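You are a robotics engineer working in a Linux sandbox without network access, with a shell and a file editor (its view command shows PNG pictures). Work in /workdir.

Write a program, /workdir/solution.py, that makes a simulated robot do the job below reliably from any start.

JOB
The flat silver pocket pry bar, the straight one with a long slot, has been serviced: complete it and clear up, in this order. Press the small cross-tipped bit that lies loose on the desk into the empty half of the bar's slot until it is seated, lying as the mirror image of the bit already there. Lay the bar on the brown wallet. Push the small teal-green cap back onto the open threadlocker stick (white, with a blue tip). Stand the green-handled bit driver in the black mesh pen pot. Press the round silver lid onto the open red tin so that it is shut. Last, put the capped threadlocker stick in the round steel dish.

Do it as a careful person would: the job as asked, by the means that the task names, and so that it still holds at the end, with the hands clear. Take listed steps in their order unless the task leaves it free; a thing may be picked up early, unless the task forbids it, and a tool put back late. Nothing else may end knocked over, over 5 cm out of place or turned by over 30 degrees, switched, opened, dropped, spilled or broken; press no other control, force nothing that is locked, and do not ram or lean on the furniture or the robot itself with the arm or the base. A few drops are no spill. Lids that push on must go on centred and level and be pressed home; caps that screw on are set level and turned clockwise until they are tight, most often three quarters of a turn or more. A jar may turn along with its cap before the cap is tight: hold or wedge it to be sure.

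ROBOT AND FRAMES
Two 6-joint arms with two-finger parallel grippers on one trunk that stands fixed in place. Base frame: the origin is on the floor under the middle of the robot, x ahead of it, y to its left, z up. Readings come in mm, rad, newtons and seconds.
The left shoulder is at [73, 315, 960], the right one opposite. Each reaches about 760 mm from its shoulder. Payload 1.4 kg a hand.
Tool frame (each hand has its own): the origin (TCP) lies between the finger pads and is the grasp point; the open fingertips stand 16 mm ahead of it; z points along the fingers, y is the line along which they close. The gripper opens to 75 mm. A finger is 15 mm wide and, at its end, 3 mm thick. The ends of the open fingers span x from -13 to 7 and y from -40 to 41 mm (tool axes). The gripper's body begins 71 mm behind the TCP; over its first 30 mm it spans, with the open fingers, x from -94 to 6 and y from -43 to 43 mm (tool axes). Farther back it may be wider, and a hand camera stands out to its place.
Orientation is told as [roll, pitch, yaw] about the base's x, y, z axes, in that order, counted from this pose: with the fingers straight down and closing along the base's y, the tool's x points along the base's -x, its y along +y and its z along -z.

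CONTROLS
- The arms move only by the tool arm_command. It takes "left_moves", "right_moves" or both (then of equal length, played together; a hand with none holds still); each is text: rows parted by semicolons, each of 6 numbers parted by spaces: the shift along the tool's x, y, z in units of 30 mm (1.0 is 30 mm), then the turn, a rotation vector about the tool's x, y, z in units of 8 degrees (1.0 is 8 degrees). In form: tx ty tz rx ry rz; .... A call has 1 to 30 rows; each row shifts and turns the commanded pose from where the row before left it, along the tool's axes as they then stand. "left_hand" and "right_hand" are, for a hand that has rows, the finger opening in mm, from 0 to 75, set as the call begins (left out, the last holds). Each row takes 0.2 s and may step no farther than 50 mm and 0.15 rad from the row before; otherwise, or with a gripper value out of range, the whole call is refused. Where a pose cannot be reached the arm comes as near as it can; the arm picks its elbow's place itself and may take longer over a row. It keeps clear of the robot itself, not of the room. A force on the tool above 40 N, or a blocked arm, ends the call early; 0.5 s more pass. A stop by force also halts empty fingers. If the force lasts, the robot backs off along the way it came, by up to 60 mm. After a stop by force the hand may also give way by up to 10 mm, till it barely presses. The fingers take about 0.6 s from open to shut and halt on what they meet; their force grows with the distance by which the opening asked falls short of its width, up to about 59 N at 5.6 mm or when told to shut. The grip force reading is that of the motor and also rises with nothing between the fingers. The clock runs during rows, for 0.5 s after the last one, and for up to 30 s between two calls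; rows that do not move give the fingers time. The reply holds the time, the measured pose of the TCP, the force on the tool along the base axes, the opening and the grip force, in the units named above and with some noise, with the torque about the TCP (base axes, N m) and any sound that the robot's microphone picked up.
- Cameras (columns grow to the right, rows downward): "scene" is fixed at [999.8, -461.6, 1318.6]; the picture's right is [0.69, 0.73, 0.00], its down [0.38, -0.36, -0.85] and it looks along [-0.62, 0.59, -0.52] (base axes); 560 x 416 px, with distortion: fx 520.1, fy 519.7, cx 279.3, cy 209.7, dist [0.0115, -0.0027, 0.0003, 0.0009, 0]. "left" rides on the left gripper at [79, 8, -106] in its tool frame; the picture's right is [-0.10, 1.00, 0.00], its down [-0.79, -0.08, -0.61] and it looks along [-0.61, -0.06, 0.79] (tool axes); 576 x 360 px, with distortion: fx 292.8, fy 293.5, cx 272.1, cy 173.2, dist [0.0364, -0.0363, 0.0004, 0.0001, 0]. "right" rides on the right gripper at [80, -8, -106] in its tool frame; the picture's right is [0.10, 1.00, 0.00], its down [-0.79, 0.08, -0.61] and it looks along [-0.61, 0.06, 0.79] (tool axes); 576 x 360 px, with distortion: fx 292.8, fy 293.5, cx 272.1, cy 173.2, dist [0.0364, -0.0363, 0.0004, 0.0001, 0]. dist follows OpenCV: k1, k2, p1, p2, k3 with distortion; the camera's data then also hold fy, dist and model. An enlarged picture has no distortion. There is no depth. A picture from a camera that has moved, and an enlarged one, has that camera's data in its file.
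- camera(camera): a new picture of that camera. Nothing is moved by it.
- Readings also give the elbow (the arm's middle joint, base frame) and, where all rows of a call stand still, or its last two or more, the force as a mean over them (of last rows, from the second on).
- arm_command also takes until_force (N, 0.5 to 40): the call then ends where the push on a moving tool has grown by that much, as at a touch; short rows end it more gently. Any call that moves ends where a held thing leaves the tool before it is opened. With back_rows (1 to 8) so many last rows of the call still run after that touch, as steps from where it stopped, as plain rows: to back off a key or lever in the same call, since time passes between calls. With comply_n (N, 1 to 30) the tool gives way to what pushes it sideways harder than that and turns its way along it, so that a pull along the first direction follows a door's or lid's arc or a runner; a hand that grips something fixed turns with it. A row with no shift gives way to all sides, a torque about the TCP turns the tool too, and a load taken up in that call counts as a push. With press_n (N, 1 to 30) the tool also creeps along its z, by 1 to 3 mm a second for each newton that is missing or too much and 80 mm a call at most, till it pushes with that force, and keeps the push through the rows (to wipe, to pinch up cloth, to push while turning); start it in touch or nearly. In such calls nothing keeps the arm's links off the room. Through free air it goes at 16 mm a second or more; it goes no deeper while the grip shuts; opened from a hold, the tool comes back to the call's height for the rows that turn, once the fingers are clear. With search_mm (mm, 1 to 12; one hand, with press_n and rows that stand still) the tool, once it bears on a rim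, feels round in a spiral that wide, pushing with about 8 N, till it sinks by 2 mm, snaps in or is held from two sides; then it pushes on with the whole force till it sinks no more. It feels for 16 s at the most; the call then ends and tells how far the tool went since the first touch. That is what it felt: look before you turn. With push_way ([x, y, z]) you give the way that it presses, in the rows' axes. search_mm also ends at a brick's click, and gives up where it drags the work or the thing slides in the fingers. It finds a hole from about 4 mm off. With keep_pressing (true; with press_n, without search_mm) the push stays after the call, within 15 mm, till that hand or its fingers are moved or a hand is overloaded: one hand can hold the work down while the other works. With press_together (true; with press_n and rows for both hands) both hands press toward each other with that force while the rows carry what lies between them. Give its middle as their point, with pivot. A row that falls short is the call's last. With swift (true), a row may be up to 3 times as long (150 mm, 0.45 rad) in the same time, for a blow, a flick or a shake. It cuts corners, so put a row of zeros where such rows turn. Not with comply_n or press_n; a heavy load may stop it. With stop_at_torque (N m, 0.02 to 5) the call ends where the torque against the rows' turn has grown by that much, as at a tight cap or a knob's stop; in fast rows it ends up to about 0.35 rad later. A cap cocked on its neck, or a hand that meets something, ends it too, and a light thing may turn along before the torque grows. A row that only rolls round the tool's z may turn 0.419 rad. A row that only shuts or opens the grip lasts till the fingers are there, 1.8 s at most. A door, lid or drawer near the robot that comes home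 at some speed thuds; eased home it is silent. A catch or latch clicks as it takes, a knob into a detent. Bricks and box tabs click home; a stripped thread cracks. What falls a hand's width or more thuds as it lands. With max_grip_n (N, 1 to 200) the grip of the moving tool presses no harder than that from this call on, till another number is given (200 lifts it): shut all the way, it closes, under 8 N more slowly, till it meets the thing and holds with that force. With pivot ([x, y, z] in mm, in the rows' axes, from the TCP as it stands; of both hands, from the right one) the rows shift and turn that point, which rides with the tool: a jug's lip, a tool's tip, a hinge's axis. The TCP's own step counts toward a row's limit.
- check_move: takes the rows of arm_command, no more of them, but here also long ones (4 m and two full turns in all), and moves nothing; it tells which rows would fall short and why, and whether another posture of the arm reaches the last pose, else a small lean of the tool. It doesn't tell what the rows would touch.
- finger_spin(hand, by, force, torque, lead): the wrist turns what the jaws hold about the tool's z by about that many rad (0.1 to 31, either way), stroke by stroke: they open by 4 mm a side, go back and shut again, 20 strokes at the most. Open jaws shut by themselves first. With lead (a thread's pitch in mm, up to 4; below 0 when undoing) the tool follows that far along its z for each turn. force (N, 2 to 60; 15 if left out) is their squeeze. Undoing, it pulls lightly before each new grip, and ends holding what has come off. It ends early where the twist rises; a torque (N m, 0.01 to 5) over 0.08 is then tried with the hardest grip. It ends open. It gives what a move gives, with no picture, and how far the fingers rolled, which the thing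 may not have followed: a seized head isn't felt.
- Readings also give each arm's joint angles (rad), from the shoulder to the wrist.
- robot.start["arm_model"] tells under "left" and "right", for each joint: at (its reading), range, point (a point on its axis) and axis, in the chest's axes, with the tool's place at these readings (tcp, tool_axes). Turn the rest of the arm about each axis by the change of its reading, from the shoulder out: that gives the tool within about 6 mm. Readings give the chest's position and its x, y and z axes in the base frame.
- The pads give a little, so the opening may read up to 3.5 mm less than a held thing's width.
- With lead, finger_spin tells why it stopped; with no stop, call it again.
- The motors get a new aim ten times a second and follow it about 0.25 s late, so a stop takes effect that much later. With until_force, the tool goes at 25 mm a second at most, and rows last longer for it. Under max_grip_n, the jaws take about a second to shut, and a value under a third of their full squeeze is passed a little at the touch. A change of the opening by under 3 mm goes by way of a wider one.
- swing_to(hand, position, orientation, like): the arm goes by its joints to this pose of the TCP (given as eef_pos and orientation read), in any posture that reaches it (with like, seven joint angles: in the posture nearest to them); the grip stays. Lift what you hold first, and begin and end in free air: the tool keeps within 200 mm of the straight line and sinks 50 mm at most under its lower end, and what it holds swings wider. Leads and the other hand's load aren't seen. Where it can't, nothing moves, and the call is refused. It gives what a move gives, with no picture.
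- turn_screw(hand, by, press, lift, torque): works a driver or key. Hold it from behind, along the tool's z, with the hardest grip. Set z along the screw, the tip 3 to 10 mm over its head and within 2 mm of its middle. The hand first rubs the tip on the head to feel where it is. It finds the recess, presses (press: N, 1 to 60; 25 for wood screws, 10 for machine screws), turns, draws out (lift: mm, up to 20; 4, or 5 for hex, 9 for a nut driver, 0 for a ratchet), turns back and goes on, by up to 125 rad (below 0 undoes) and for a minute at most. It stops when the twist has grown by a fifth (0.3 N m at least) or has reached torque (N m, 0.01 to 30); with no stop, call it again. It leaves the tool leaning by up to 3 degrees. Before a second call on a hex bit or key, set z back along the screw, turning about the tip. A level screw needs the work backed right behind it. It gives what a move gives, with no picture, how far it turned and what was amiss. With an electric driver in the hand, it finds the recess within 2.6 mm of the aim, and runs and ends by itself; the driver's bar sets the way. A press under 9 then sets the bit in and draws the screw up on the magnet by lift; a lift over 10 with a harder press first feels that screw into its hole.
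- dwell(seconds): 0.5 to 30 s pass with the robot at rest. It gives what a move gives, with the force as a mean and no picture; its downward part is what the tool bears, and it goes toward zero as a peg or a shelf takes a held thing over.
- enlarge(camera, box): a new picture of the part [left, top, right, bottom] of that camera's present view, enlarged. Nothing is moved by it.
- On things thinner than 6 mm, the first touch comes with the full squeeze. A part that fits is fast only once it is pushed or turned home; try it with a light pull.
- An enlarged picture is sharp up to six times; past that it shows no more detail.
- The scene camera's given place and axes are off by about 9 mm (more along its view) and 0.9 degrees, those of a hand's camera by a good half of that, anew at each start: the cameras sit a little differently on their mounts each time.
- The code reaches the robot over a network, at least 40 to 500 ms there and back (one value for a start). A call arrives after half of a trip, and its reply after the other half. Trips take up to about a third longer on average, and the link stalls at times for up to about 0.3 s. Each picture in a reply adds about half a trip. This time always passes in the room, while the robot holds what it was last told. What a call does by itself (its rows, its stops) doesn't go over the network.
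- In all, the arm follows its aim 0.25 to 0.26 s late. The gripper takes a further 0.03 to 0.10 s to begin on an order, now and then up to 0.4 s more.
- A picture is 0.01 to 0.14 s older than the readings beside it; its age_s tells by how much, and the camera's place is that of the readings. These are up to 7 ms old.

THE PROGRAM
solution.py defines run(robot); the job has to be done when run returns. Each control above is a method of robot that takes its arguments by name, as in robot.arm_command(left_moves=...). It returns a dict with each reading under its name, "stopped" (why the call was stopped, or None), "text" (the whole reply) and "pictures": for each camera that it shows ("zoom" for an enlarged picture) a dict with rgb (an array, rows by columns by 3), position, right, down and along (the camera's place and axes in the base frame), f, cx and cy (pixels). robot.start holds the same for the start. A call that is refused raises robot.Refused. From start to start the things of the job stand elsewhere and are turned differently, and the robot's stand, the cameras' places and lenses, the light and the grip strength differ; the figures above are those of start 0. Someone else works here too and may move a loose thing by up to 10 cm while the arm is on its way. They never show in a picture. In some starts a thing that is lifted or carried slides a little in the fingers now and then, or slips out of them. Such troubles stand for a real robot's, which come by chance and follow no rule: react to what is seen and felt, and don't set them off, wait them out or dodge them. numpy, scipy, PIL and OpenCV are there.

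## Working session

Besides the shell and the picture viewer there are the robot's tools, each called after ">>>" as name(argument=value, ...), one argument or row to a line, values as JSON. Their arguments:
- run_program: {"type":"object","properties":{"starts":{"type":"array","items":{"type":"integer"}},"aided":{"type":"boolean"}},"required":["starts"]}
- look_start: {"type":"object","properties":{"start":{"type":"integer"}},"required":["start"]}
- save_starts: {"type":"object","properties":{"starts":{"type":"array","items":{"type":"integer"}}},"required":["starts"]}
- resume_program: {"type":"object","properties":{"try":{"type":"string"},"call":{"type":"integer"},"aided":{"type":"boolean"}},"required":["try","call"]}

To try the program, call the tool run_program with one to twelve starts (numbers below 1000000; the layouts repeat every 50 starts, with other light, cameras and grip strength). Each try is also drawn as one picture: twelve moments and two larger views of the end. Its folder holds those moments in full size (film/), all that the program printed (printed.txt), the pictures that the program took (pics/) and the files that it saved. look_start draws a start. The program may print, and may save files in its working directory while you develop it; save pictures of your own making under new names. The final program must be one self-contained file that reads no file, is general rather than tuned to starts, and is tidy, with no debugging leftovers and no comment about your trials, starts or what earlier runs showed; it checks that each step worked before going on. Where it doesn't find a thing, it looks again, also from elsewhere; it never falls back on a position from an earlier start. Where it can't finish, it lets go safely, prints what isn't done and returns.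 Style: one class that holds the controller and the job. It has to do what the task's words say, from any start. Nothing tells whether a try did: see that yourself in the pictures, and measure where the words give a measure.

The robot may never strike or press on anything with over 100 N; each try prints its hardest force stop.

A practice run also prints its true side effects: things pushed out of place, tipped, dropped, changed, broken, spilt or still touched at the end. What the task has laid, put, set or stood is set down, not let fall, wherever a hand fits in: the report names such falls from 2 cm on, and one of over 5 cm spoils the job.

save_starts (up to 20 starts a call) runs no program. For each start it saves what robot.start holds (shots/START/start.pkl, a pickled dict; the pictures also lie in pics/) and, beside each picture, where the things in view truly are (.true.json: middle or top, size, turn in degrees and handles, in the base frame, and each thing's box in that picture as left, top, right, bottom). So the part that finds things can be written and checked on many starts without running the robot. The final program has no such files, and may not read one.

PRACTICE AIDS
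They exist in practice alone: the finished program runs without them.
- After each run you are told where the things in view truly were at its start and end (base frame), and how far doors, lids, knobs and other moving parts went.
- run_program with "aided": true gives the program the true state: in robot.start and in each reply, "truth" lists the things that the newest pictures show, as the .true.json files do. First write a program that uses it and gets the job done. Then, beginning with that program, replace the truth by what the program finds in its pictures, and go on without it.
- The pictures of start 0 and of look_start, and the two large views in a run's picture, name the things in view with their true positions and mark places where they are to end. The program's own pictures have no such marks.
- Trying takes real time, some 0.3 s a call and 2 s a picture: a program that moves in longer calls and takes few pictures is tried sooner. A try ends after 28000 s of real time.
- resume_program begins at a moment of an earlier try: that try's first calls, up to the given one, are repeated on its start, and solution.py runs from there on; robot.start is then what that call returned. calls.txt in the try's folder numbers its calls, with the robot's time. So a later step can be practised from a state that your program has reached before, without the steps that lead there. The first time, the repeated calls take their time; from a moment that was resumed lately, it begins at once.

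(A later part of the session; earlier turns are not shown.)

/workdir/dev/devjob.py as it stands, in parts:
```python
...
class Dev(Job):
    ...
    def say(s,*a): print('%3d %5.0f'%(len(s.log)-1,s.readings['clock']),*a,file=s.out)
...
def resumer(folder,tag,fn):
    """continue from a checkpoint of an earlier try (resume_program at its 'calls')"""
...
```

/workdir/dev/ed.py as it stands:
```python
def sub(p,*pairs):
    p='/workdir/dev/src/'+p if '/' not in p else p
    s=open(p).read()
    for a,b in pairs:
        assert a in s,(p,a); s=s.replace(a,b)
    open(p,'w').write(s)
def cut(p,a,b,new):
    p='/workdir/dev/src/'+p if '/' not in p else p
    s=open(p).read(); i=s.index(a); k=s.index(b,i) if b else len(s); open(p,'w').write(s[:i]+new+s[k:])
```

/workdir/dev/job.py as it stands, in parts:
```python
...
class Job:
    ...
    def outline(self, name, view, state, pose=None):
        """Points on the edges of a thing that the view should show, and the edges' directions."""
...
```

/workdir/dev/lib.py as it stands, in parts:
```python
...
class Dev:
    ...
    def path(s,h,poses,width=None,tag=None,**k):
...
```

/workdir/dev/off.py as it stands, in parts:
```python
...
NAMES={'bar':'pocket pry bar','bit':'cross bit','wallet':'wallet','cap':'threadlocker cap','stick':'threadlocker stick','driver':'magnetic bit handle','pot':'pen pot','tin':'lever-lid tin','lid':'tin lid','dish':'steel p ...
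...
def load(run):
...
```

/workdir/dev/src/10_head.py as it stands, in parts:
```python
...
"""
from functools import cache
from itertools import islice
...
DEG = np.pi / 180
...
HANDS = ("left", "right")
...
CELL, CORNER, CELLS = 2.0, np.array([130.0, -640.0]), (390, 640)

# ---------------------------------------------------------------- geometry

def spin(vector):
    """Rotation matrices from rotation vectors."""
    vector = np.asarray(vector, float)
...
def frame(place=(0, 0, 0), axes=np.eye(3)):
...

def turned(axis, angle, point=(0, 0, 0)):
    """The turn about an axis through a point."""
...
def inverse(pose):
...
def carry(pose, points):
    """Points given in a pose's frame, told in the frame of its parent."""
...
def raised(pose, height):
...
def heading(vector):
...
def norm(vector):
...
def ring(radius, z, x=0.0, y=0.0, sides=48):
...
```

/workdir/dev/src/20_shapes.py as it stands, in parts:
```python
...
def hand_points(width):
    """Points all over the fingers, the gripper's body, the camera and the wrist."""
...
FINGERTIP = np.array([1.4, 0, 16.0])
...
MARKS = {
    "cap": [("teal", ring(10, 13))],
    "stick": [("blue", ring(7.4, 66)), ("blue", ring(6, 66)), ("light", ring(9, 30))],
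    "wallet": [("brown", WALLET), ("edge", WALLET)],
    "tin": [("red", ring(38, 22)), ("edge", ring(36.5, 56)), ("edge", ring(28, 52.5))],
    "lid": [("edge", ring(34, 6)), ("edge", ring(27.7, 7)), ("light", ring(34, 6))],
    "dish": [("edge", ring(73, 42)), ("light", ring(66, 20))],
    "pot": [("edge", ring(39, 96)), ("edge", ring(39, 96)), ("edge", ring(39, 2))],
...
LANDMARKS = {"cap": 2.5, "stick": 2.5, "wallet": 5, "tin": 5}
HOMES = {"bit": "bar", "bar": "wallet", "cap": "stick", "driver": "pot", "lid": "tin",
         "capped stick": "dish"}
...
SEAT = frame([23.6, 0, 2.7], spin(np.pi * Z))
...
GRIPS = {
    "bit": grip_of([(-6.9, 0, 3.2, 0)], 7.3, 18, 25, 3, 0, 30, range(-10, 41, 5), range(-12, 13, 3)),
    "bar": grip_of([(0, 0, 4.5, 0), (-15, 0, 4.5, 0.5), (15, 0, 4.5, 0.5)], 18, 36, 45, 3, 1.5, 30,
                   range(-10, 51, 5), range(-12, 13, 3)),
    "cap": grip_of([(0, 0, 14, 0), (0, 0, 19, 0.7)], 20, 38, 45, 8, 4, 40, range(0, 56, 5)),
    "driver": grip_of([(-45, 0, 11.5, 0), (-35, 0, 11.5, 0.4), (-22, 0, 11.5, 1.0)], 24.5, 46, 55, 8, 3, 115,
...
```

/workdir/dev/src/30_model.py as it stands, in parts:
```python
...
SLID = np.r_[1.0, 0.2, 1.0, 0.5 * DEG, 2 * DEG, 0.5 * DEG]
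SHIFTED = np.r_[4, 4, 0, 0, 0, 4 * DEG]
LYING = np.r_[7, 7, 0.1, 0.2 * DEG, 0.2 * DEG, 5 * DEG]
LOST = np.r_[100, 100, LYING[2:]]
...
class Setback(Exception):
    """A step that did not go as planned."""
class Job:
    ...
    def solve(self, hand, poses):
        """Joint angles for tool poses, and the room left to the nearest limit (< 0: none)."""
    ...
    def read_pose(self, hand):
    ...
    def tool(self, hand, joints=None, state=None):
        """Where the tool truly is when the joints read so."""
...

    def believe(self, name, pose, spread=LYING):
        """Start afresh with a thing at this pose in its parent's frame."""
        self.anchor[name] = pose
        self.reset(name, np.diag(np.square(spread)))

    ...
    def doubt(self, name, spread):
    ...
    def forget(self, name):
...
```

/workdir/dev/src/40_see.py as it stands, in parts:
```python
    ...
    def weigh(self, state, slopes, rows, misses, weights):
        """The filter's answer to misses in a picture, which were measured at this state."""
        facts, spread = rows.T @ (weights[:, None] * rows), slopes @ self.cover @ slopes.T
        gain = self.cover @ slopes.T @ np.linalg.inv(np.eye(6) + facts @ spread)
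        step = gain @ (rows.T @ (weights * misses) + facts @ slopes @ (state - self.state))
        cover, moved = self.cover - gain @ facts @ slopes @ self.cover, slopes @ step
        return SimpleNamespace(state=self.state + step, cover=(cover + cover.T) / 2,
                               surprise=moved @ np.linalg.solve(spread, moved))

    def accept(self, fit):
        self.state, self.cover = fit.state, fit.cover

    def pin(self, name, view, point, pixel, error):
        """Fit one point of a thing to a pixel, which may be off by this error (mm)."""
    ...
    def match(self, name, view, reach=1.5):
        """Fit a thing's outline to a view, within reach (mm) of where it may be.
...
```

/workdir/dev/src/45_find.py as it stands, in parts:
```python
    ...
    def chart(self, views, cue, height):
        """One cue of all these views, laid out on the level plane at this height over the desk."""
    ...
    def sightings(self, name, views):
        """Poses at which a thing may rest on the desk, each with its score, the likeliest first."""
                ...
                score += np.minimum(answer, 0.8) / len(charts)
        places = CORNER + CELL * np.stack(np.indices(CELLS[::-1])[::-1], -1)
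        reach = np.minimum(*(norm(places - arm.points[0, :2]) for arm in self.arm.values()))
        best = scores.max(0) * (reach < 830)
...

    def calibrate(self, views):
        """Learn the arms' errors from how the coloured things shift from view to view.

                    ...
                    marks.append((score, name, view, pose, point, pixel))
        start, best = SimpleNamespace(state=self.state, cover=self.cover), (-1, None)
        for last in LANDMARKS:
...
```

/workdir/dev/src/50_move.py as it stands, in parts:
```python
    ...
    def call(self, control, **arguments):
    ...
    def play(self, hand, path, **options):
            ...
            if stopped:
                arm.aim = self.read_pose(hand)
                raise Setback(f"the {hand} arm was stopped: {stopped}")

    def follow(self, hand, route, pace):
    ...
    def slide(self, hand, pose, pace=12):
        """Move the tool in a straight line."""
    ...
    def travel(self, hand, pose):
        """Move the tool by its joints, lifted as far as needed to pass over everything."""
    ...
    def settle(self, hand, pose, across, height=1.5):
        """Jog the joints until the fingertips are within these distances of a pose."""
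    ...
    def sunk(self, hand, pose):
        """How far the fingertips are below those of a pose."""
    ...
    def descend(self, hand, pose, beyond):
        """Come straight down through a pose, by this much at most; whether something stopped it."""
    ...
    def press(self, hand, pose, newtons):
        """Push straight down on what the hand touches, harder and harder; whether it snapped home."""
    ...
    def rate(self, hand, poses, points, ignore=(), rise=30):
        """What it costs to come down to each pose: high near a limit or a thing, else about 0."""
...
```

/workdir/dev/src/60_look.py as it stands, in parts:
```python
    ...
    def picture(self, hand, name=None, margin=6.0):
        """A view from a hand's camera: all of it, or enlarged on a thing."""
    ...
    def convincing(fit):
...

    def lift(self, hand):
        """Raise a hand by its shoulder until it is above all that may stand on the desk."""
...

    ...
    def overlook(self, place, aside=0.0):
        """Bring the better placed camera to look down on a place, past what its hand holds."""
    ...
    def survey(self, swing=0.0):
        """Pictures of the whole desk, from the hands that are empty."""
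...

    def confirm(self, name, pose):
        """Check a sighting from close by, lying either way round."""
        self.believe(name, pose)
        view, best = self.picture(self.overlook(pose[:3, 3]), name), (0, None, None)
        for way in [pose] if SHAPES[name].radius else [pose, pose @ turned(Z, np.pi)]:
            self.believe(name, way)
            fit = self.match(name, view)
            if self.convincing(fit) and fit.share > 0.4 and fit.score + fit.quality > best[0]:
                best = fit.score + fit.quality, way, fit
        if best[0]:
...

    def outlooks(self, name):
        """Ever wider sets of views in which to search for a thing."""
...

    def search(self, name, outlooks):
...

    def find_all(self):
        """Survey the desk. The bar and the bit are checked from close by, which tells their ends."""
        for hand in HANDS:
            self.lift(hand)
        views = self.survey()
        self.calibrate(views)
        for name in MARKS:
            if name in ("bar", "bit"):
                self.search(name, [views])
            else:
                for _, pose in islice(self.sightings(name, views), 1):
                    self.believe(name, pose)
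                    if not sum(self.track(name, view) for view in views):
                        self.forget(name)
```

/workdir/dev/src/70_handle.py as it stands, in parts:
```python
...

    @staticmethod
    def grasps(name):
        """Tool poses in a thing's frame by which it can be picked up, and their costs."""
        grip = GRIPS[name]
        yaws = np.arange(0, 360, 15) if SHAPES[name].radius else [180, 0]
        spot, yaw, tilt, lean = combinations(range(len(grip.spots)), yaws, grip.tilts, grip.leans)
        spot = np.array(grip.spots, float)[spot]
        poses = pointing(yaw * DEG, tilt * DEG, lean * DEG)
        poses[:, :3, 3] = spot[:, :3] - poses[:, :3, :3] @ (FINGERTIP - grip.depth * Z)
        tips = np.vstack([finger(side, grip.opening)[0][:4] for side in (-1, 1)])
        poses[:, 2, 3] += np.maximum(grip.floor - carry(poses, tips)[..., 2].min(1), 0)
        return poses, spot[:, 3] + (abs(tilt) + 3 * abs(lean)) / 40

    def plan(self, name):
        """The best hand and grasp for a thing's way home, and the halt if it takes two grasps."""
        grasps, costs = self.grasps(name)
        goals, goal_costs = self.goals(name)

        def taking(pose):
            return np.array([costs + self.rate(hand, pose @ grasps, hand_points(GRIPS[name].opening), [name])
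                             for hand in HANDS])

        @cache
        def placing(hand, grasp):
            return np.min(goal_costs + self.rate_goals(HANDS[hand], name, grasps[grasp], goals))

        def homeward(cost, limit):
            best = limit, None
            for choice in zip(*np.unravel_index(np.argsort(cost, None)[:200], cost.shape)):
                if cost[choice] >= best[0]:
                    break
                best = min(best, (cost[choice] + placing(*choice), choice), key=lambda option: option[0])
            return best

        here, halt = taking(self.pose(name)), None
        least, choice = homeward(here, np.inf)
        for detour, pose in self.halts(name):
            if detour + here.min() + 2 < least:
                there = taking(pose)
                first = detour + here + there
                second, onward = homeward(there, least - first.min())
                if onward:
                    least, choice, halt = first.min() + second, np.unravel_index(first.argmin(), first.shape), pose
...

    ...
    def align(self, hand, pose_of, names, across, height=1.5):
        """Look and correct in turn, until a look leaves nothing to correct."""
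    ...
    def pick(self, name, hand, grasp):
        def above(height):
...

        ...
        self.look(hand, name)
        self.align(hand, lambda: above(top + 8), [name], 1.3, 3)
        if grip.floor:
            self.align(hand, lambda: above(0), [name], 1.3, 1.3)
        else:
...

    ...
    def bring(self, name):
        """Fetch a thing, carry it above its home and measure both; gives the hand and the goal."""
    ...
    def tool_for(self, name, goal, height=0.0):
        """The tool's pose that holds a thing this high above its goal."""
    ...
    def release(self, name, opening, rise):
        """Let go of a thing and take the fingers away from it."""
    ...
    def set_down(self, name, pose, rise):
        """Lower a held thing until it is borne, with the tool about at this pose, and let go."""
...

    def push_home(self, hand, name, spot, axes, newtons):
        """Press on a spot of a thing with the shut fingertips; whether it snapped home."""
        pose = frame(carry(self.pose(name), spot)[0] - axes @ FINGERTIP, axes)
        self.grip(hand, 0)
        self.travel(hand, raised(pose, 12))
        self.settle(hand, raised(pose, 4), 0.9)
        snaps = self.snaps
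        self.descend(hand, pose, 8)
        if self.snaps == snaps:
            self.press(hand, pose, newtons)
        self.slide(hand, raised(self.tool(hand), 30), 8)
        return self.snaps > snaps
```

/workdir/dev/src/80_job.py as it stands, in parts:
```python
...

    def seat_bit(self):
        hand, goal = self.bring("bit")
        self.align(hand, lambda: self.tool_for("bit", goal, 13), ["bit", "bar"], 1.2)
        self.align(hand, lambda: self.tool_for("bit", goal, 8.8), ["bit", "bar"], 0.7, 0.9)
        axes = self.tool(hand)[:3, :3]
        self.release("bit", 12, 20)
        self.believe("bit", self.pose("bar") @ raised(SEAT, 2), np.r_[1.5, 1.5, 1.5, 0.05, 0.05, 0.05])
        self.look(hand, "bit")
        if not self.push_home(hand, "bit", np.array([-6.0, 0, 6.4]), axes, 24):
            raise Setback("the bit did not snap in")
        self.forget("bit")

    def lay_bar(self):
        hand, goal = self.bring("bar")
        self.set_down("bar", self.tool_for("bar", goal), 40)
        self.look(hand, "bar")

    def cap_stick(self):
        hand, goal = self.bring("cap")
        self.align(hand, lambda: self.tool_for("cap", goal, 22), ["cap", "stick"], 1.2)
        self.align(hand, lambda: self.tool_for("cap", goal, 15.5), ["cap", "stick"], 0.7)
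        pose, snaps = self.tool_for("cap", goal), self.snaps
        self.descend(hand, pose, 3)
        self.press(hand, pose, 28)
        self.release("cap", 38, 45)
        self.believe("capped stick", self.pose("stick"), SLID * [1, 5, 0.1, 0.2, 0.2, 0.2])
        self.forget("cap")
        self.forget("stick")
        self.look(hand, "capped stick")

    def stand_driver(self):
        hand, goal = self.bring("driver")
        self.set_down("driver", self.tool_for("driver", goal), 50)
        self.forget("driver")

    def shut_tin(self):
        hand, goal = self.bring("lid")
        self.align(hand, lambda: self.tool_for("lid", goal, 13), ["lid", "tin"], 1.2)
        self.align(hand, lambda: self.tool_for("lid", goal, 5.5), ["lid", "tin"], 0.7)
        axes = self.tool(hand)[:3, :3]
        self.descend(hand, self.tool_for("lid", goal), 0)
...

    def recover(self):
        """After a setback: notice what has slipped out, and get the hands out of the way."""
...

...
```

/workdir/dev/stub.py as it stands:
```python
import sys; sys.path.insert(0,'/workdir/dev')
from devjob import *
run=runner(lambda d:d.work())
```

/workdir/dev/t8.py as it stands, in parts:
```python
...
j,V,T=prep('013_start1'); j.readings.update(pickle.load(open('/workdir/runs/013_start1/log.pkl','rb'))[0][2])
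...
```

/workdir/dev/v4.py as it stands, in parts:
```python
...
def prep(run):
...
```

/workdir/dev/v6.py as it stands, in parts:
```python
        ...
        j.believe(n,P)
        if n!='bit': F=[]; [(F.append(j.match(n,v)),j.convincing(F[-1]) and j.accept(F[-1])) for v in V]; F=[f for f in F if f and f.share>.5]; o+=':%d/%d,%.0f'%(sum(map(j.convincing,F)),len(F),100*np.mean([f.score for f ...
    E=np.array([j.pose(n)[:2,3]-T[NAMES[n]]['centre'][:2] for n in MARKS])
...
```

```bash
cd /workdir; cp dev/stub.py solution.py
python - <<'E'
import sys; sys.path.insert(0,'dev')
from ed import *
sub('20_shapes.py',('''"dish": [("edge", ring(73, 42)), ("light", ring(66, 20))],''','''"dish": [("edge", ring(74, 42)), ("edge", ring(74, 42)), ("light", ring(62, 14))],'''))
sub('40_see.py',
("""        return SimpleNamespace(state=self.state + step, cover=(cover + cover.T) / 2,
                               surprise=moved @ np.linalg.solve(spread, moved))

    def accept(self, fit):
        self.state, self.cover = fit.state, fit.cover
""","""        return SimpleNamespace(state=self.state + step, cover=(cover + cover.T) / 2, anchor=dict(self.anchor),
                               surprise=moved @ np.linalg.solve(spread, moved))
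"""))
sub('30_model.py',("""    def believe(self, name""",'''    def belief(self):
        return SimpleNamespace(state=self.state.copy(), cover=self.cover.copy(), anchor=dict(self.anchor))

    def accept(self, belief):
        self.state, self.cover, self.anchor = belief.state.copy(), belief.cover.copy(), dict(belief.anchor)

    def believe(self, name'''))
cut('45_find.py',"        start, best = SimpleNamespace(",None,'''        start, best = self.belief(), (-1, None)
        for last in LANDMARKS:
            self.accept(start)
            support = 0
            for _, name, view, pose, point, pixel in sorted(marks, key=lambda mark: (mark[1] == last, -mark[0])):
                if name not in self.anchor:
                    self.believe(name, pose, LOST)
                fit = self.pin(name, view, point, pixel, LANDMARKS[name])
                if fit.surprise < 14:
                    self.accept(fit)
                    support += 14 - fit.surprise
            best = max(best, (support, self.belief()), key=lambda option: option[0])
        self.accept(best[1])
        self.anchor.clear()
''')
sub('50_move.py',
("""                arm.aim = self.read_pose(hand)
                raise Setback(f"the {hand} arm was stopped: {stopped}")
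""",'''                self.halt(hand)
                raise Setback(f"the {hand} arm was stopped: {stopped}")

    def halt(self, hand):
        """After a call that ended early, set the commanded pose to where the arm is."""
        self.arm[hand].aim = self.read_pose(hand)
        with suppress(self.robot.Refused):
            self.call("swing_to", hand=hand, position=list(self.readings[hand + "_eef_pos"]),
                      orientation=list(self.readings[hand + "_orientation"]),
                      like=list(self.readings[hand + "_joint angles"]))
'''))
sub('10_head.py',("from functools","from contextlib import suppress\nfrom functools"))
cut('60_look.py','    @staticmethod\n    def convincing','    def lift(','''    @staticmethod
    def merit(fit):
        """How good a fit is; 0 if it does not convince."""
        sound = fit is not None and fit.score > 0.42 and fit.quality > 0.3 and fit.surprise < 30
        return fit.score + fit.quality if sound else 0

    def track(self, name, view):
        """Fit a thing to a view, and take the result if it convinces."""
        fit = self.match(name, view)
        if self.merit(fit):
            self.accept(fit)
        return self.merit(fit) > 0

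    def measure(self, hand, name, share=0.0):
        """Measure a thing in an enlarged picture. It may have shifted, or lie the other way round."""
        view, before = self.picture(hand, name), self.belief()
        fits = [self.match(name, view)]
        if self.merit(fits[0]) < 1.35:
            self.doubt(name, 3 * SLID if name in self.holder else SHIFTED)
            fits.append(self.match(name, view))
            if name in ("bar", "bit") and name not in self.holder:
                self.believe(name, self.pose(name) @ turned(Z, np.pi))
                fits.append(self.match(name, view))
        merits = [self.merit(fit) - 0.08 * (k > 0) if fit and fit.share > share else 0 for k, fit in enumerate(fits)]
        self.accept(fits[np.argmax(merits)] if max(merits) > 0 else before)
        return max(merits) > 0

    def look(self, hand, name):
        """Measure a thing that has to be as it is believed to be."""
        before = self.pose(name)
        if not self.measure(hand, name) and name not in self.holder:
            self.forget(name)
            raise Setback(f"the {name} is not where it was")
        if before[:3, 0] @ self.pose(name)[:3, 0] < 0:
            raise Setback(f"the {name} lies the other way round")

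''')
cut('60_look.py','    def confirm(','    def outlooks(','''    def confirm(self, name, pose):
        """Check a sighting from close by."""
        hand = self.overlook(pose[:3, 3])
        self.believe(name, pose)
        if not self.measure(hand, name, 0.4):
            del self.anchor[name]
        return name in self.anchor

''')
cut('60_look.py','    def find_all(',None,'''    def find_all(self):
        """Survey the desk. The bar, the bit and whatever is in doubt are checked from close by."""
        for hand in HANDS:
            self.lift(hand)
        views = self.survey()
        self.calibrate(views)
        for name in MARKS:
            for _, pose in islice(self.sightings(name, views), name not in ("bar", "bit")):
                self.believe(name, pose)
                if sum(self.track(name, view) for view in views) < 2:
                    self.forget(name)
        for name in MARKS:
            if name in self.anchor:
                self.doubt(name, SHIFTED / 2)
            else:
                self.search(name, [views])
''')
sub('70_handle.py',
("""            return np.array([costs + self.rate(hand, pose @ grasps, hand_points(GRIPS[name].opening), [name])
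                             for hand in HANDS])
""","""            poses, play = pose @ grasps, grip.opening - grip.width
            return np.array([costs + self.rate(hand, poses, hand_points(grip.opening), ignore)
                             + 20 / play * abs(np.cos(heading(poses[:, :3, 1]) - heading(pose[:3, 3] - arm.points[0])))
                             for hand, arm in self.arm.items()])
"""),
('''takes two grasps."""
        grasps, costs = self.grasps(name)
''','''takes two grasps.

        An arm wavers most along its reach, so the fingers had better close across it.
        """
        grip, ignore = GRIPS[name], [name, "bar"] if name == "bit" else [name]
        grasps, costs = self.grasps(name)
'''),
("            if detour + here.min() + 2 < least:","            if detour + here.min() + 2 < least and np.isfinite(here.min()):"),
("""                second, onward = homeward(there, least - first.min())
                if onward:""","""                second, onward = homeward(there, least - min(first.min(), 1e6))
                if onward and np.isfinite(first.min()):"""),
("self.align(hand, lambda: above(0), [name], 1.3, 1.3)","self.align(hand, lambda: above(0), [name], 1.6, 1.6)"),
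("self.align(hand, lambda: above(top + 8), [name], 1.3, 3)","self.align(hand, lambda: above(top + 8), [name], min((grip.opening - grip.width) / 7, 2), 3)"),
)
cut('70_handle.py','    def push_home(',None,'''    def push_home(self, hand, name, spot, axes, newtons):
        """Press on a spot of a thing with the shut fingertips, unless it has snapped home."""
        snaps = self.snaps
        for _ in range(2):
            self.look(hand, name)
            pose = frame(carry(self.pose(name), spot)[0] - axes @ FINGERTIP, axes)
            self.grip(hand, 0)
            self.travel(hand, raised(pose, 12))
            self.settle(hand, raised(pose, 4), 0.9)
            self.descend(hand, pose, 8)
            if self.snaps == snaps:
                self.press(hand, pose, newtons)
            self.slide(hand, raised(self.tool(hand), 25), 8)
            self.doubt(name, PLACED)
            if self.snaps > snaps:
                return
            self.grip(hand, 40)
        raise Setback(f"the {name} did not snap home")

    def offset(self, name):
        """Where a thing is, seen from its home."""
        return (inverse(self.pose(HOMES[name])) @ self.pose(name))[:3, 3]
''')
sub('30_model.py',("SHIFTED =","PLACED = np.r_[2, 2, 2, np.full(3, 4 * DEG)]\nSHIFTED ="))
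cut('80_job.py','    def seat_bit(','    def recover(','''    def seat_bit(self):
        hand, goal = self.bring("bit")
        self.align(hand, lambda: self.tool_for("bit", goal, 13), ["bit", "bar"], 1.2)
        self.align(hand, lambda: self.tool_for("bit", goal, 8.8), ["bit", "bar"], 0.8, 1.0)
        axes, snaps = self.tool(hand)[:3, :3], self.snaps
        self.release("bit", 12, 20)
        self.believe("bit", self.pose("bar") @ raised(SEAT, 3), PLACED)
        if self.snaps == snaps:
            self.push_home(hand, "bit", np.array([-6.0, 0, 6.4]), axes, 24)
        self.look(hand, "bit")
        if norm(self.offset("bit") - SEAT[:3, 3]) > 4:
            raise Setback("the bit is not in its seat")
        self.forget("bit")

    def lay_bar(self):
        hand, goal = self.bring("bar")
        self.set_down("bar", self.tool_for("bar", goal), 40)
        self.look(hand, "bar")
        if norm(self.offset("bar") - 18 * Z) > 25:
            raise Setback("the bar does not lie on the wallet")

    def cap_stick(self):
        hand, goal = self.bring("cap")
        self.align(hand, lambda: self.tool_for("cap", goal, 22), ["cap", "stick"], 1.2)
        self.align(hand, lambda: self.tool_for("cap", goal, 15.5), ["cap", "stick"], 0.8)
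        pose, snaps = self.tool_for("cap", goal), self.snaps
        self.descend(hand, pose, 3)
        if self.snaps == snaps and self.sunk(hand, pose) < -7:
            raise Setback("the cap caught on the stick's tip")
        if self.snaps == snaps:
            self.press(hand, pose, 28)
        self.release("cap", 38, 45)
        if self.snaps == snaps:
            self.push_home(hand, "cap", 24 * Z, pose[:3, :3], 28)
        self.believe("capped stick", self.pose("stick"), SHIFTED / 2 + LYING * 0.01)
        self.forget("cap")
        self.forget("stick")
        self.measure(hand, "capped stick")

    def stand_driver(self):
        hand, goal = self.bring("driver")
        self.set_down("driver", self.tool_for("driver", goal), 50)
        self.forget("driver")
        view = self.picture(self.overlook(self.pose("pot")[:3, 3]))
        mouth = norm(PLACES - self.pose("pot")[:2, 3]) < 45
        handle = self.chart([view], "green", 100)[0][mouth].sum() * CELL ** 2
        self.say("HANDLE", handle)
        if handle < 150 and self.search("driver", islice(self.outlooks("driver"), 1)):
            raise Setback("the driver is not in the pot")

    def shut_tin(self):
        hand, goal = self.bring("lid")
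        self.align(hand, lambda: self.tool_for("lid", goal, 13), ["lid", "tin"], 1.2)
        self.align(hand, lambda: self.tool_for("lid", goal, 5.5), ["lid", "tin"], 0.8)
        axes, snaps = self.tool(hand)[:3, :3], self.snaps
        self.descend(hand, self.tool_for("lid", goal), 3)
        self.release("lid", 75, 25)
        self.believe("lid", self.pose("tin") @ goal, PLACED)
        if self.snaps == snaps:
            self.push_home(hand, "lid", 1.5 * Z, axes, 36)
        self.look(hand, "lid")

    def put_stick(self):
        hand, goal = self.bring("capped stick")
        self.set_down("capped stick", self.tool_for("capped stick", goal), 55)
        self.look(hand, "capped stick")
        if norm(self.offset("capped stick")[:2]) > 55:
            raise Setback("the stick is not in the dish")

''')
sub('10_head.py',("\n\n\n# ---------------------------------------------------------------- geometry","\nPLACES = CORNER + CELL * np.stack(np.indices(CELLS[::-1])[::-1], -1)\n\n\n# ---------------------------------------------------------------- geometry"))
s=open('dev/src/45_find.py').read().replace("        places = CORNER + CELL * np.stack(np.indices(CELLS[::-1])[::-1], -1)\n","").replace("places","PLACES"); open('dev/src/45_find.py','w').write(s)
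sub('/workdir/dev/v6.py',("j.convincing(F[-1])","j.merit(F[-1])"),("sum(map(j.convincing,F))","sum(j.merit(f)>0 for f in F)"))
E
grep -n "convincing" dev/src/*; cd dev; timeout 300 python v6.py 1 8 2>&1 | cut -c1-330; python t8.py 5 10
```

```text
8 8s  cap 74/0:6/6,81 sti 41/25:5/5,65 wal 63/0:7/7,87 tin 50/0:6/6,83 lid 67/43:7/7,88 dis 73/21:0/4,61 pot 52/0:4/4,74 dri 59/33:5/5,63 bar 58/33[1.11 1.03 True]:6/7,68 bit 51/28 | off [3. 4.] [ 4.  3.  2.  4.  4. 23.  4.  6.  5.  3.]
25 9s  cap 72/0:5/6,77 sti 69/27:5/5,73 wal 68/25:7/7,90 tin 59/0:6/6,85 lid 66/42:5/5,91 dis 71/26:6/6,73 pot 59/25:6/6,81 dri 56/32:5/6,54 bar 64/33[1.17 1.11 True]:5/5,73 bit 50/30 | off [-12.   4.] [2. 2. 2. 3. 4. 3. 4. 2. 6. 2.]
5 bit:l 0 bar:l 0 cap:r 15 dri:r 15 lid:r 10 cap:l 35 7.5s
10 bit:l 0 bar:l 0 cap:r 20 dri:r 10 lid:l 0 cap:l 40 3.7s
```

```bash
cd /workdir; cat > dev/moved.py <<'E'
import pickle,glob,sys,numpy as np
for f in sorted(sum([glob.glob(f'/workdir/runs/{a}*/log.pkl') for a in sys.argv[1:]],[])):
    L=pickle.load(open(f,'rb')); T={}
    for i,e in enumerate(L):
        if not e: continue
        for t in e[2].get('truth',[]):
            c=np.array(t['centre']); n=t['name']
            if n in T and np.linalg.norm(c-T[n][1])>8 and c[2]<815 and abs(c[2]-T[n][1][2])<2: print(f.split('/')[-2],n,T[n][0],i,T[n][1],c,T[n][2],t['yaw'])
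            T[n]=i,c,t['yaw']
E
python dev/moved.py 011 012 013 014 015; cd dev; python - <<'E'
from v4 import *
j,V,T=prep('013_start8'); j.calibrate(V); s,P=next(j.sightings('dish',V)); print(P[:3,3],T[NAMES['dish']]['centre']); j.believe('dish',P)
for v in V:
    f=j.match('dish',v)
    if f: print('%.2f %.2f %.2f %.0f'%(f.score,f.quality,f.share,f.surprise),j.pose('dish',f.state)[:3,3])
E
```

```text
[730.  48. 760.] [721.0, 40.0, 781.0]
0.77 0.67 0.25 6 [727.59  44.63 760.  ]
0.82 0.77 0.42 6 [727.86  43.49 760.  ]
0.77 0.18 0.42 12 [719.65  47.67 760.  ]
0.87 0.90 1.00 6 [725.7   47.06 760.  ]
0.85 0.79 1.00 4 [726.3   46.25 760.  ]
0.74 0.81 0.60 4 [726.59  43.47 760.  ]
0.94 0.91 1.00 7 [725.53  44.92 760.  ]Traceback (most recent call last):
  File "/workdir/dev/moved.py", line 9, in <module>
    T[n]=i,c,t['yaw']
             ~^^^^^^^
KeyError: 'yaw'
```

```bash
cd /workdir; sed -i "s/t\['yaw'\]/t.get('yaw')/g" dev/moved.py; python dev/moved.py 011 012 013 014 015; python - <<'E'
import sys; sys.path.insert(0,'dev')
from ed import *
sub('60_look.py',('''    def merit(fit):
        """How good a fit is; 0 if it does not convince."""
        sound = fit is not None and fit.score > 0.42 and fit.quality > 0.3 and fit.surprise < 30
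''','''    def merit(fit, share):
        """How good a fit is; 0 if it does not convince, or covers less than this share of the outline."""
        sound = fit and fit.share > share and fit.score > 0.42 and fit.quality > 0.3 and fit.surprise < 30
'''),("""        if self.merit(fit):
            self.accept(fit)
        return self.merit(fit) > 0""","""        if self.merit(fit, 0.45):
            self.accept(fit)
        return self.merit(fit, 0.45) > 0"""),("self.merit(fits[0]) < 1.35","self.merit(fits[0], share) < 1.35"),
("[self.merit(fit) - 0.08 * (k > 0) if fit and fit.share > share else 0 for k, fit in enumerate(fits)]","[self.merit(fit, share) - 0.08 * (k > 0) for k, fit in enumerate(fits)]"))
sub('/workdir/dev/v6.py',("j.merit(F[-1])","j.merit(F[-1],.45)"),("j.merit(f)>0","j.merit(f,.45)>0"))
E
cd dev;  timeout 300 python v6.py 1 2>&1 | cut -c1-330
```

```text
011_start0 coin 22 22 [686. 693. 761.] [707. 658. 761.] -45.0 -45.0
011_start11 coin 13 13 [651. 658. 761.] [672. 622. 761.] -45.0 -45.0
011_start11 coin 13 14 [672. 622. 761.] [651. 658. 761.] -45.0 -45.0
011_start11 coin 14 14 [651. 658. 761.] [672. 622. 761.] -45.0 -45.0
011_start11 coin 14 15 [672. 622. 761.] [651. 658. 761.] -45.0 -45.0
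011_start11 coin 15 15 [651. 658. 761.] [672. 622. 761.] -45.0 -45.0
011_start11 coin 15 16 [672. 622. 761.] [651. 658. 761.] -45.0 -45.0
011_start11 coin 16 16 [651. 658. 761.] [672. 622. 761.] -45.0 -45.0
011_start11 coin 16 20 [672. 622. 761.] [651. 658. 761.] -45.0 -45.0
011_start11 coin 22 22 [651. 658. 761.] [672. 622. 761.] -45.0 -45.0
011_start16 coin 4 4 [686. 622. 761.] [707. 587. 761.] -45.0 -45.0
011_start16 coin 4 13 [707. 587. 761.] [686. 622. 761.] -45.0 -45.0
011_start23 coin 22 22 [651. 658. 761.] [672. 622. 761.] -45.0 -45.0
012_start3 cross bit 39 40 [409. 213. 798.] [496. 316. 799.] -45.0 -47.0
013_start14 coin 14 14 [686. 622. 761.] [707. 587. 761.] -45.0 -45.0
013_start14 coin 14 15 [707. 587. 761.] [686. 622. 761.] -45.0 -45.0
013_start14 coin 21 21 [686. 622. 761.] [707. 587. 761.] -45.0 -45.0
013_start14 coin 21 22 [707. 587. 761.] [686. 622. 761.] -45.0 -45.0
013_start14 coin 22 22 [686. 622. 761.] [707. 587. 761.] -45.0 -45.0
013_start14 coin 22 23 [707. 587. 761.] [686. 622. 761.] -45.0 -45.0
013_start14 coin 23 23 [686. 622. 761.] [707. 587. 761.] -45.0 -45.0
013_start14 coin 23 24 [707. 587. 761.] [686. 622. 761.] -45.0 -45.0
013_start14 coin 24 24 [686. 622. 761.] [707. 587. 761.] -45.0 -45.0
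013_start14 coin 24 25 [707. 587. 761.] [686. 622. 761.] -45.0 -45.0
013_start14 coin 25 25 [686. 622. 761.] [707. 587. 761.] -45.0 -45.0
013_start14 coin 25 26 [707. 587. 761.] [686. 622. 761.] -45.0 -45.0
013_start14 coin 26 26 [686. 622. 761.] [707. 587. 761.] -45.0 -45.0
013_start17 coin 14 14 [686. 622. 761.] [707. 587. 761.] -45.0 -45.0
013_start17 coin 14 21 [707. 587. 761.] [686. 622. 761.] -45.0 -45.0
013_start17 coin 23 23 [686. 622. 761.] [707. 587. 761.] -45.0 -45.0
013_start17 coin 23 24 [707. 587. 761.] [686. 622. 761.] -45.0 -45.0
013_start17 coin 24 24 [686. 622. 761.] [707. 587. 761.] -45.0 -45.0
013_start17 coin 24 25 [707. 587. 761.] [686. 622. 761.] -45.0 -45.0
013_start17 coin 25 25 [686. 622. 761.] [707. 587. 761.] -45.0 -45.0
013_start17 coin 25 26 [707. 587. 761.] [686. 622. 761.] -45.0 -45.0
013_start17 coin 26 26 [686. 622. 761.] [707. 587. 761.] -45.0 -45.0
013_start25 coin 14 14 [686. 622. 761.] [707. 587. 761.] -45.0 -45.0
013_start25 coin 14 15 [707. 587. 761.] [686. 622. 761.] -45.0 -45.0
013_start25 coin 21 21 [686. 622. 761.] [707. 587. 761.] -45.0 -45.0
013_start25 coin 21 22 [707. 587. 761.] [686. 622. 761.] -45.0 -45.0
013_start25 coin 22 22 [686. 622. 761.] [707. 587. 761.] -45.0 -45.0
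013_start25 coin 22 23 [707. 587. 761.] [686. 622. 761.] -45.0 -45.0
013_start25 coin 23 23 [686. 622. 761.] [707. 587. 761.] -45.0 -45.0
013_start25 coin 23 24 [707. 587. 761.] [686. 622. 761.] -45.0 -45.0
013_start25 coin 24 24 [686. 622. 761.] [707. 587. 761.] -45.0 -45.0
013_start25 coin 24 25 [707. 587. 761.] [686. 622. 761.] -45.0 -45.0
013_start25 coin 25 25 [686. 622. 761.] [707. 587. 761.] -45.0 -45.0
013_start25 coin 25 26 [707. 587. 761.] [686. 622. 761.] -45.0 -45.0
013_start25 coin 26 26 [686. 622. 761.] [707. 587. 761.] -45.0 -45.0
013_start36 coin 3 3 [686. 622. 761.] [707. 587. 761.] -45.0 -45.0
013_start36 coin 3 14 [707. 587. 761.] [686. 622. 761.] -45.0 -45.0
013_start36 coin 14 14 [686. 622. 761.] [707. 587. 761.] -45.0 -45.0
013_start36 coin 14 15 [707. 587. 761.] [686. 622. 761.] -45.0 -45.0
013_start36 coin 21 21 [686. 622. 761.] [707. 587. 761.] -45.0 -45.0
013_start36 coin 21 22 [707. 587. 761.] [686. 622. 761.] -45.0 -45.0
013_start36 coin 22 22 [686. 622. 761.] [707. 587. 761.] -45.0 -45.0
013_start36 coin 22 23 [707. 587. 761.] [686. 622. 761.] -45.0 -45.0
013_start36 coin 23 23 [686. 622. 761.] [707. 587. 761.] -45.0 -45.0
013_start36 coin 23 24 [707. 587. 761.] [686. 622. 761.] -45.0 -45.0
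013_start36 coin 24 24 [686. 622. 761.] [707. 587. 761.] -45.0 -45.0
013_start36 coin 24 25 [707. 587. 761.] [686. 622. 761.] -45.0 -45.0
013_start36 coin 25 25 [686. 622. 761.] [707. 587. 761.] -45.0 -45.0
013_start36 coin 25 26 [707. 587. 761.] [686. 622. 761.] -45.0 -45.0
013_start36 coin 26 26 [686. 622. 761.] [707. 587. 761.] -45.0 -45.0
015_start12 coin 93 94 [721. 658. 761.] [742. 622. 761.] -45.0 -45.0
015_start12 coin 94 94 [742. 622. 761.] [721. 658. 761.] -45.0 -45.0
015_start12 coin 94 95 [721. 658. 761.] [742. 622. 761.] -45.0 -45.0
015_start12 coin 95 95 [742. 622. 761.] [721. 658. 761.] -45.0 -45.0
8 8s  cap 74/0:6/6,81 sti 41/25:4/5,65 wal 68/0:7/7,88 tin 48/0:6/6,83 lid 67/41:7/7,89 dis 73/23:4/4,87 pot 45/0:4/4,72 dri 57/33:2/5,45 bar 57/33[1.11 1.05 True]:7/7,68 bit 51/28 | off [2. 4.] [ 2.  3.  7.  5.  6.  5.  5. 24. 10.  6.]
```

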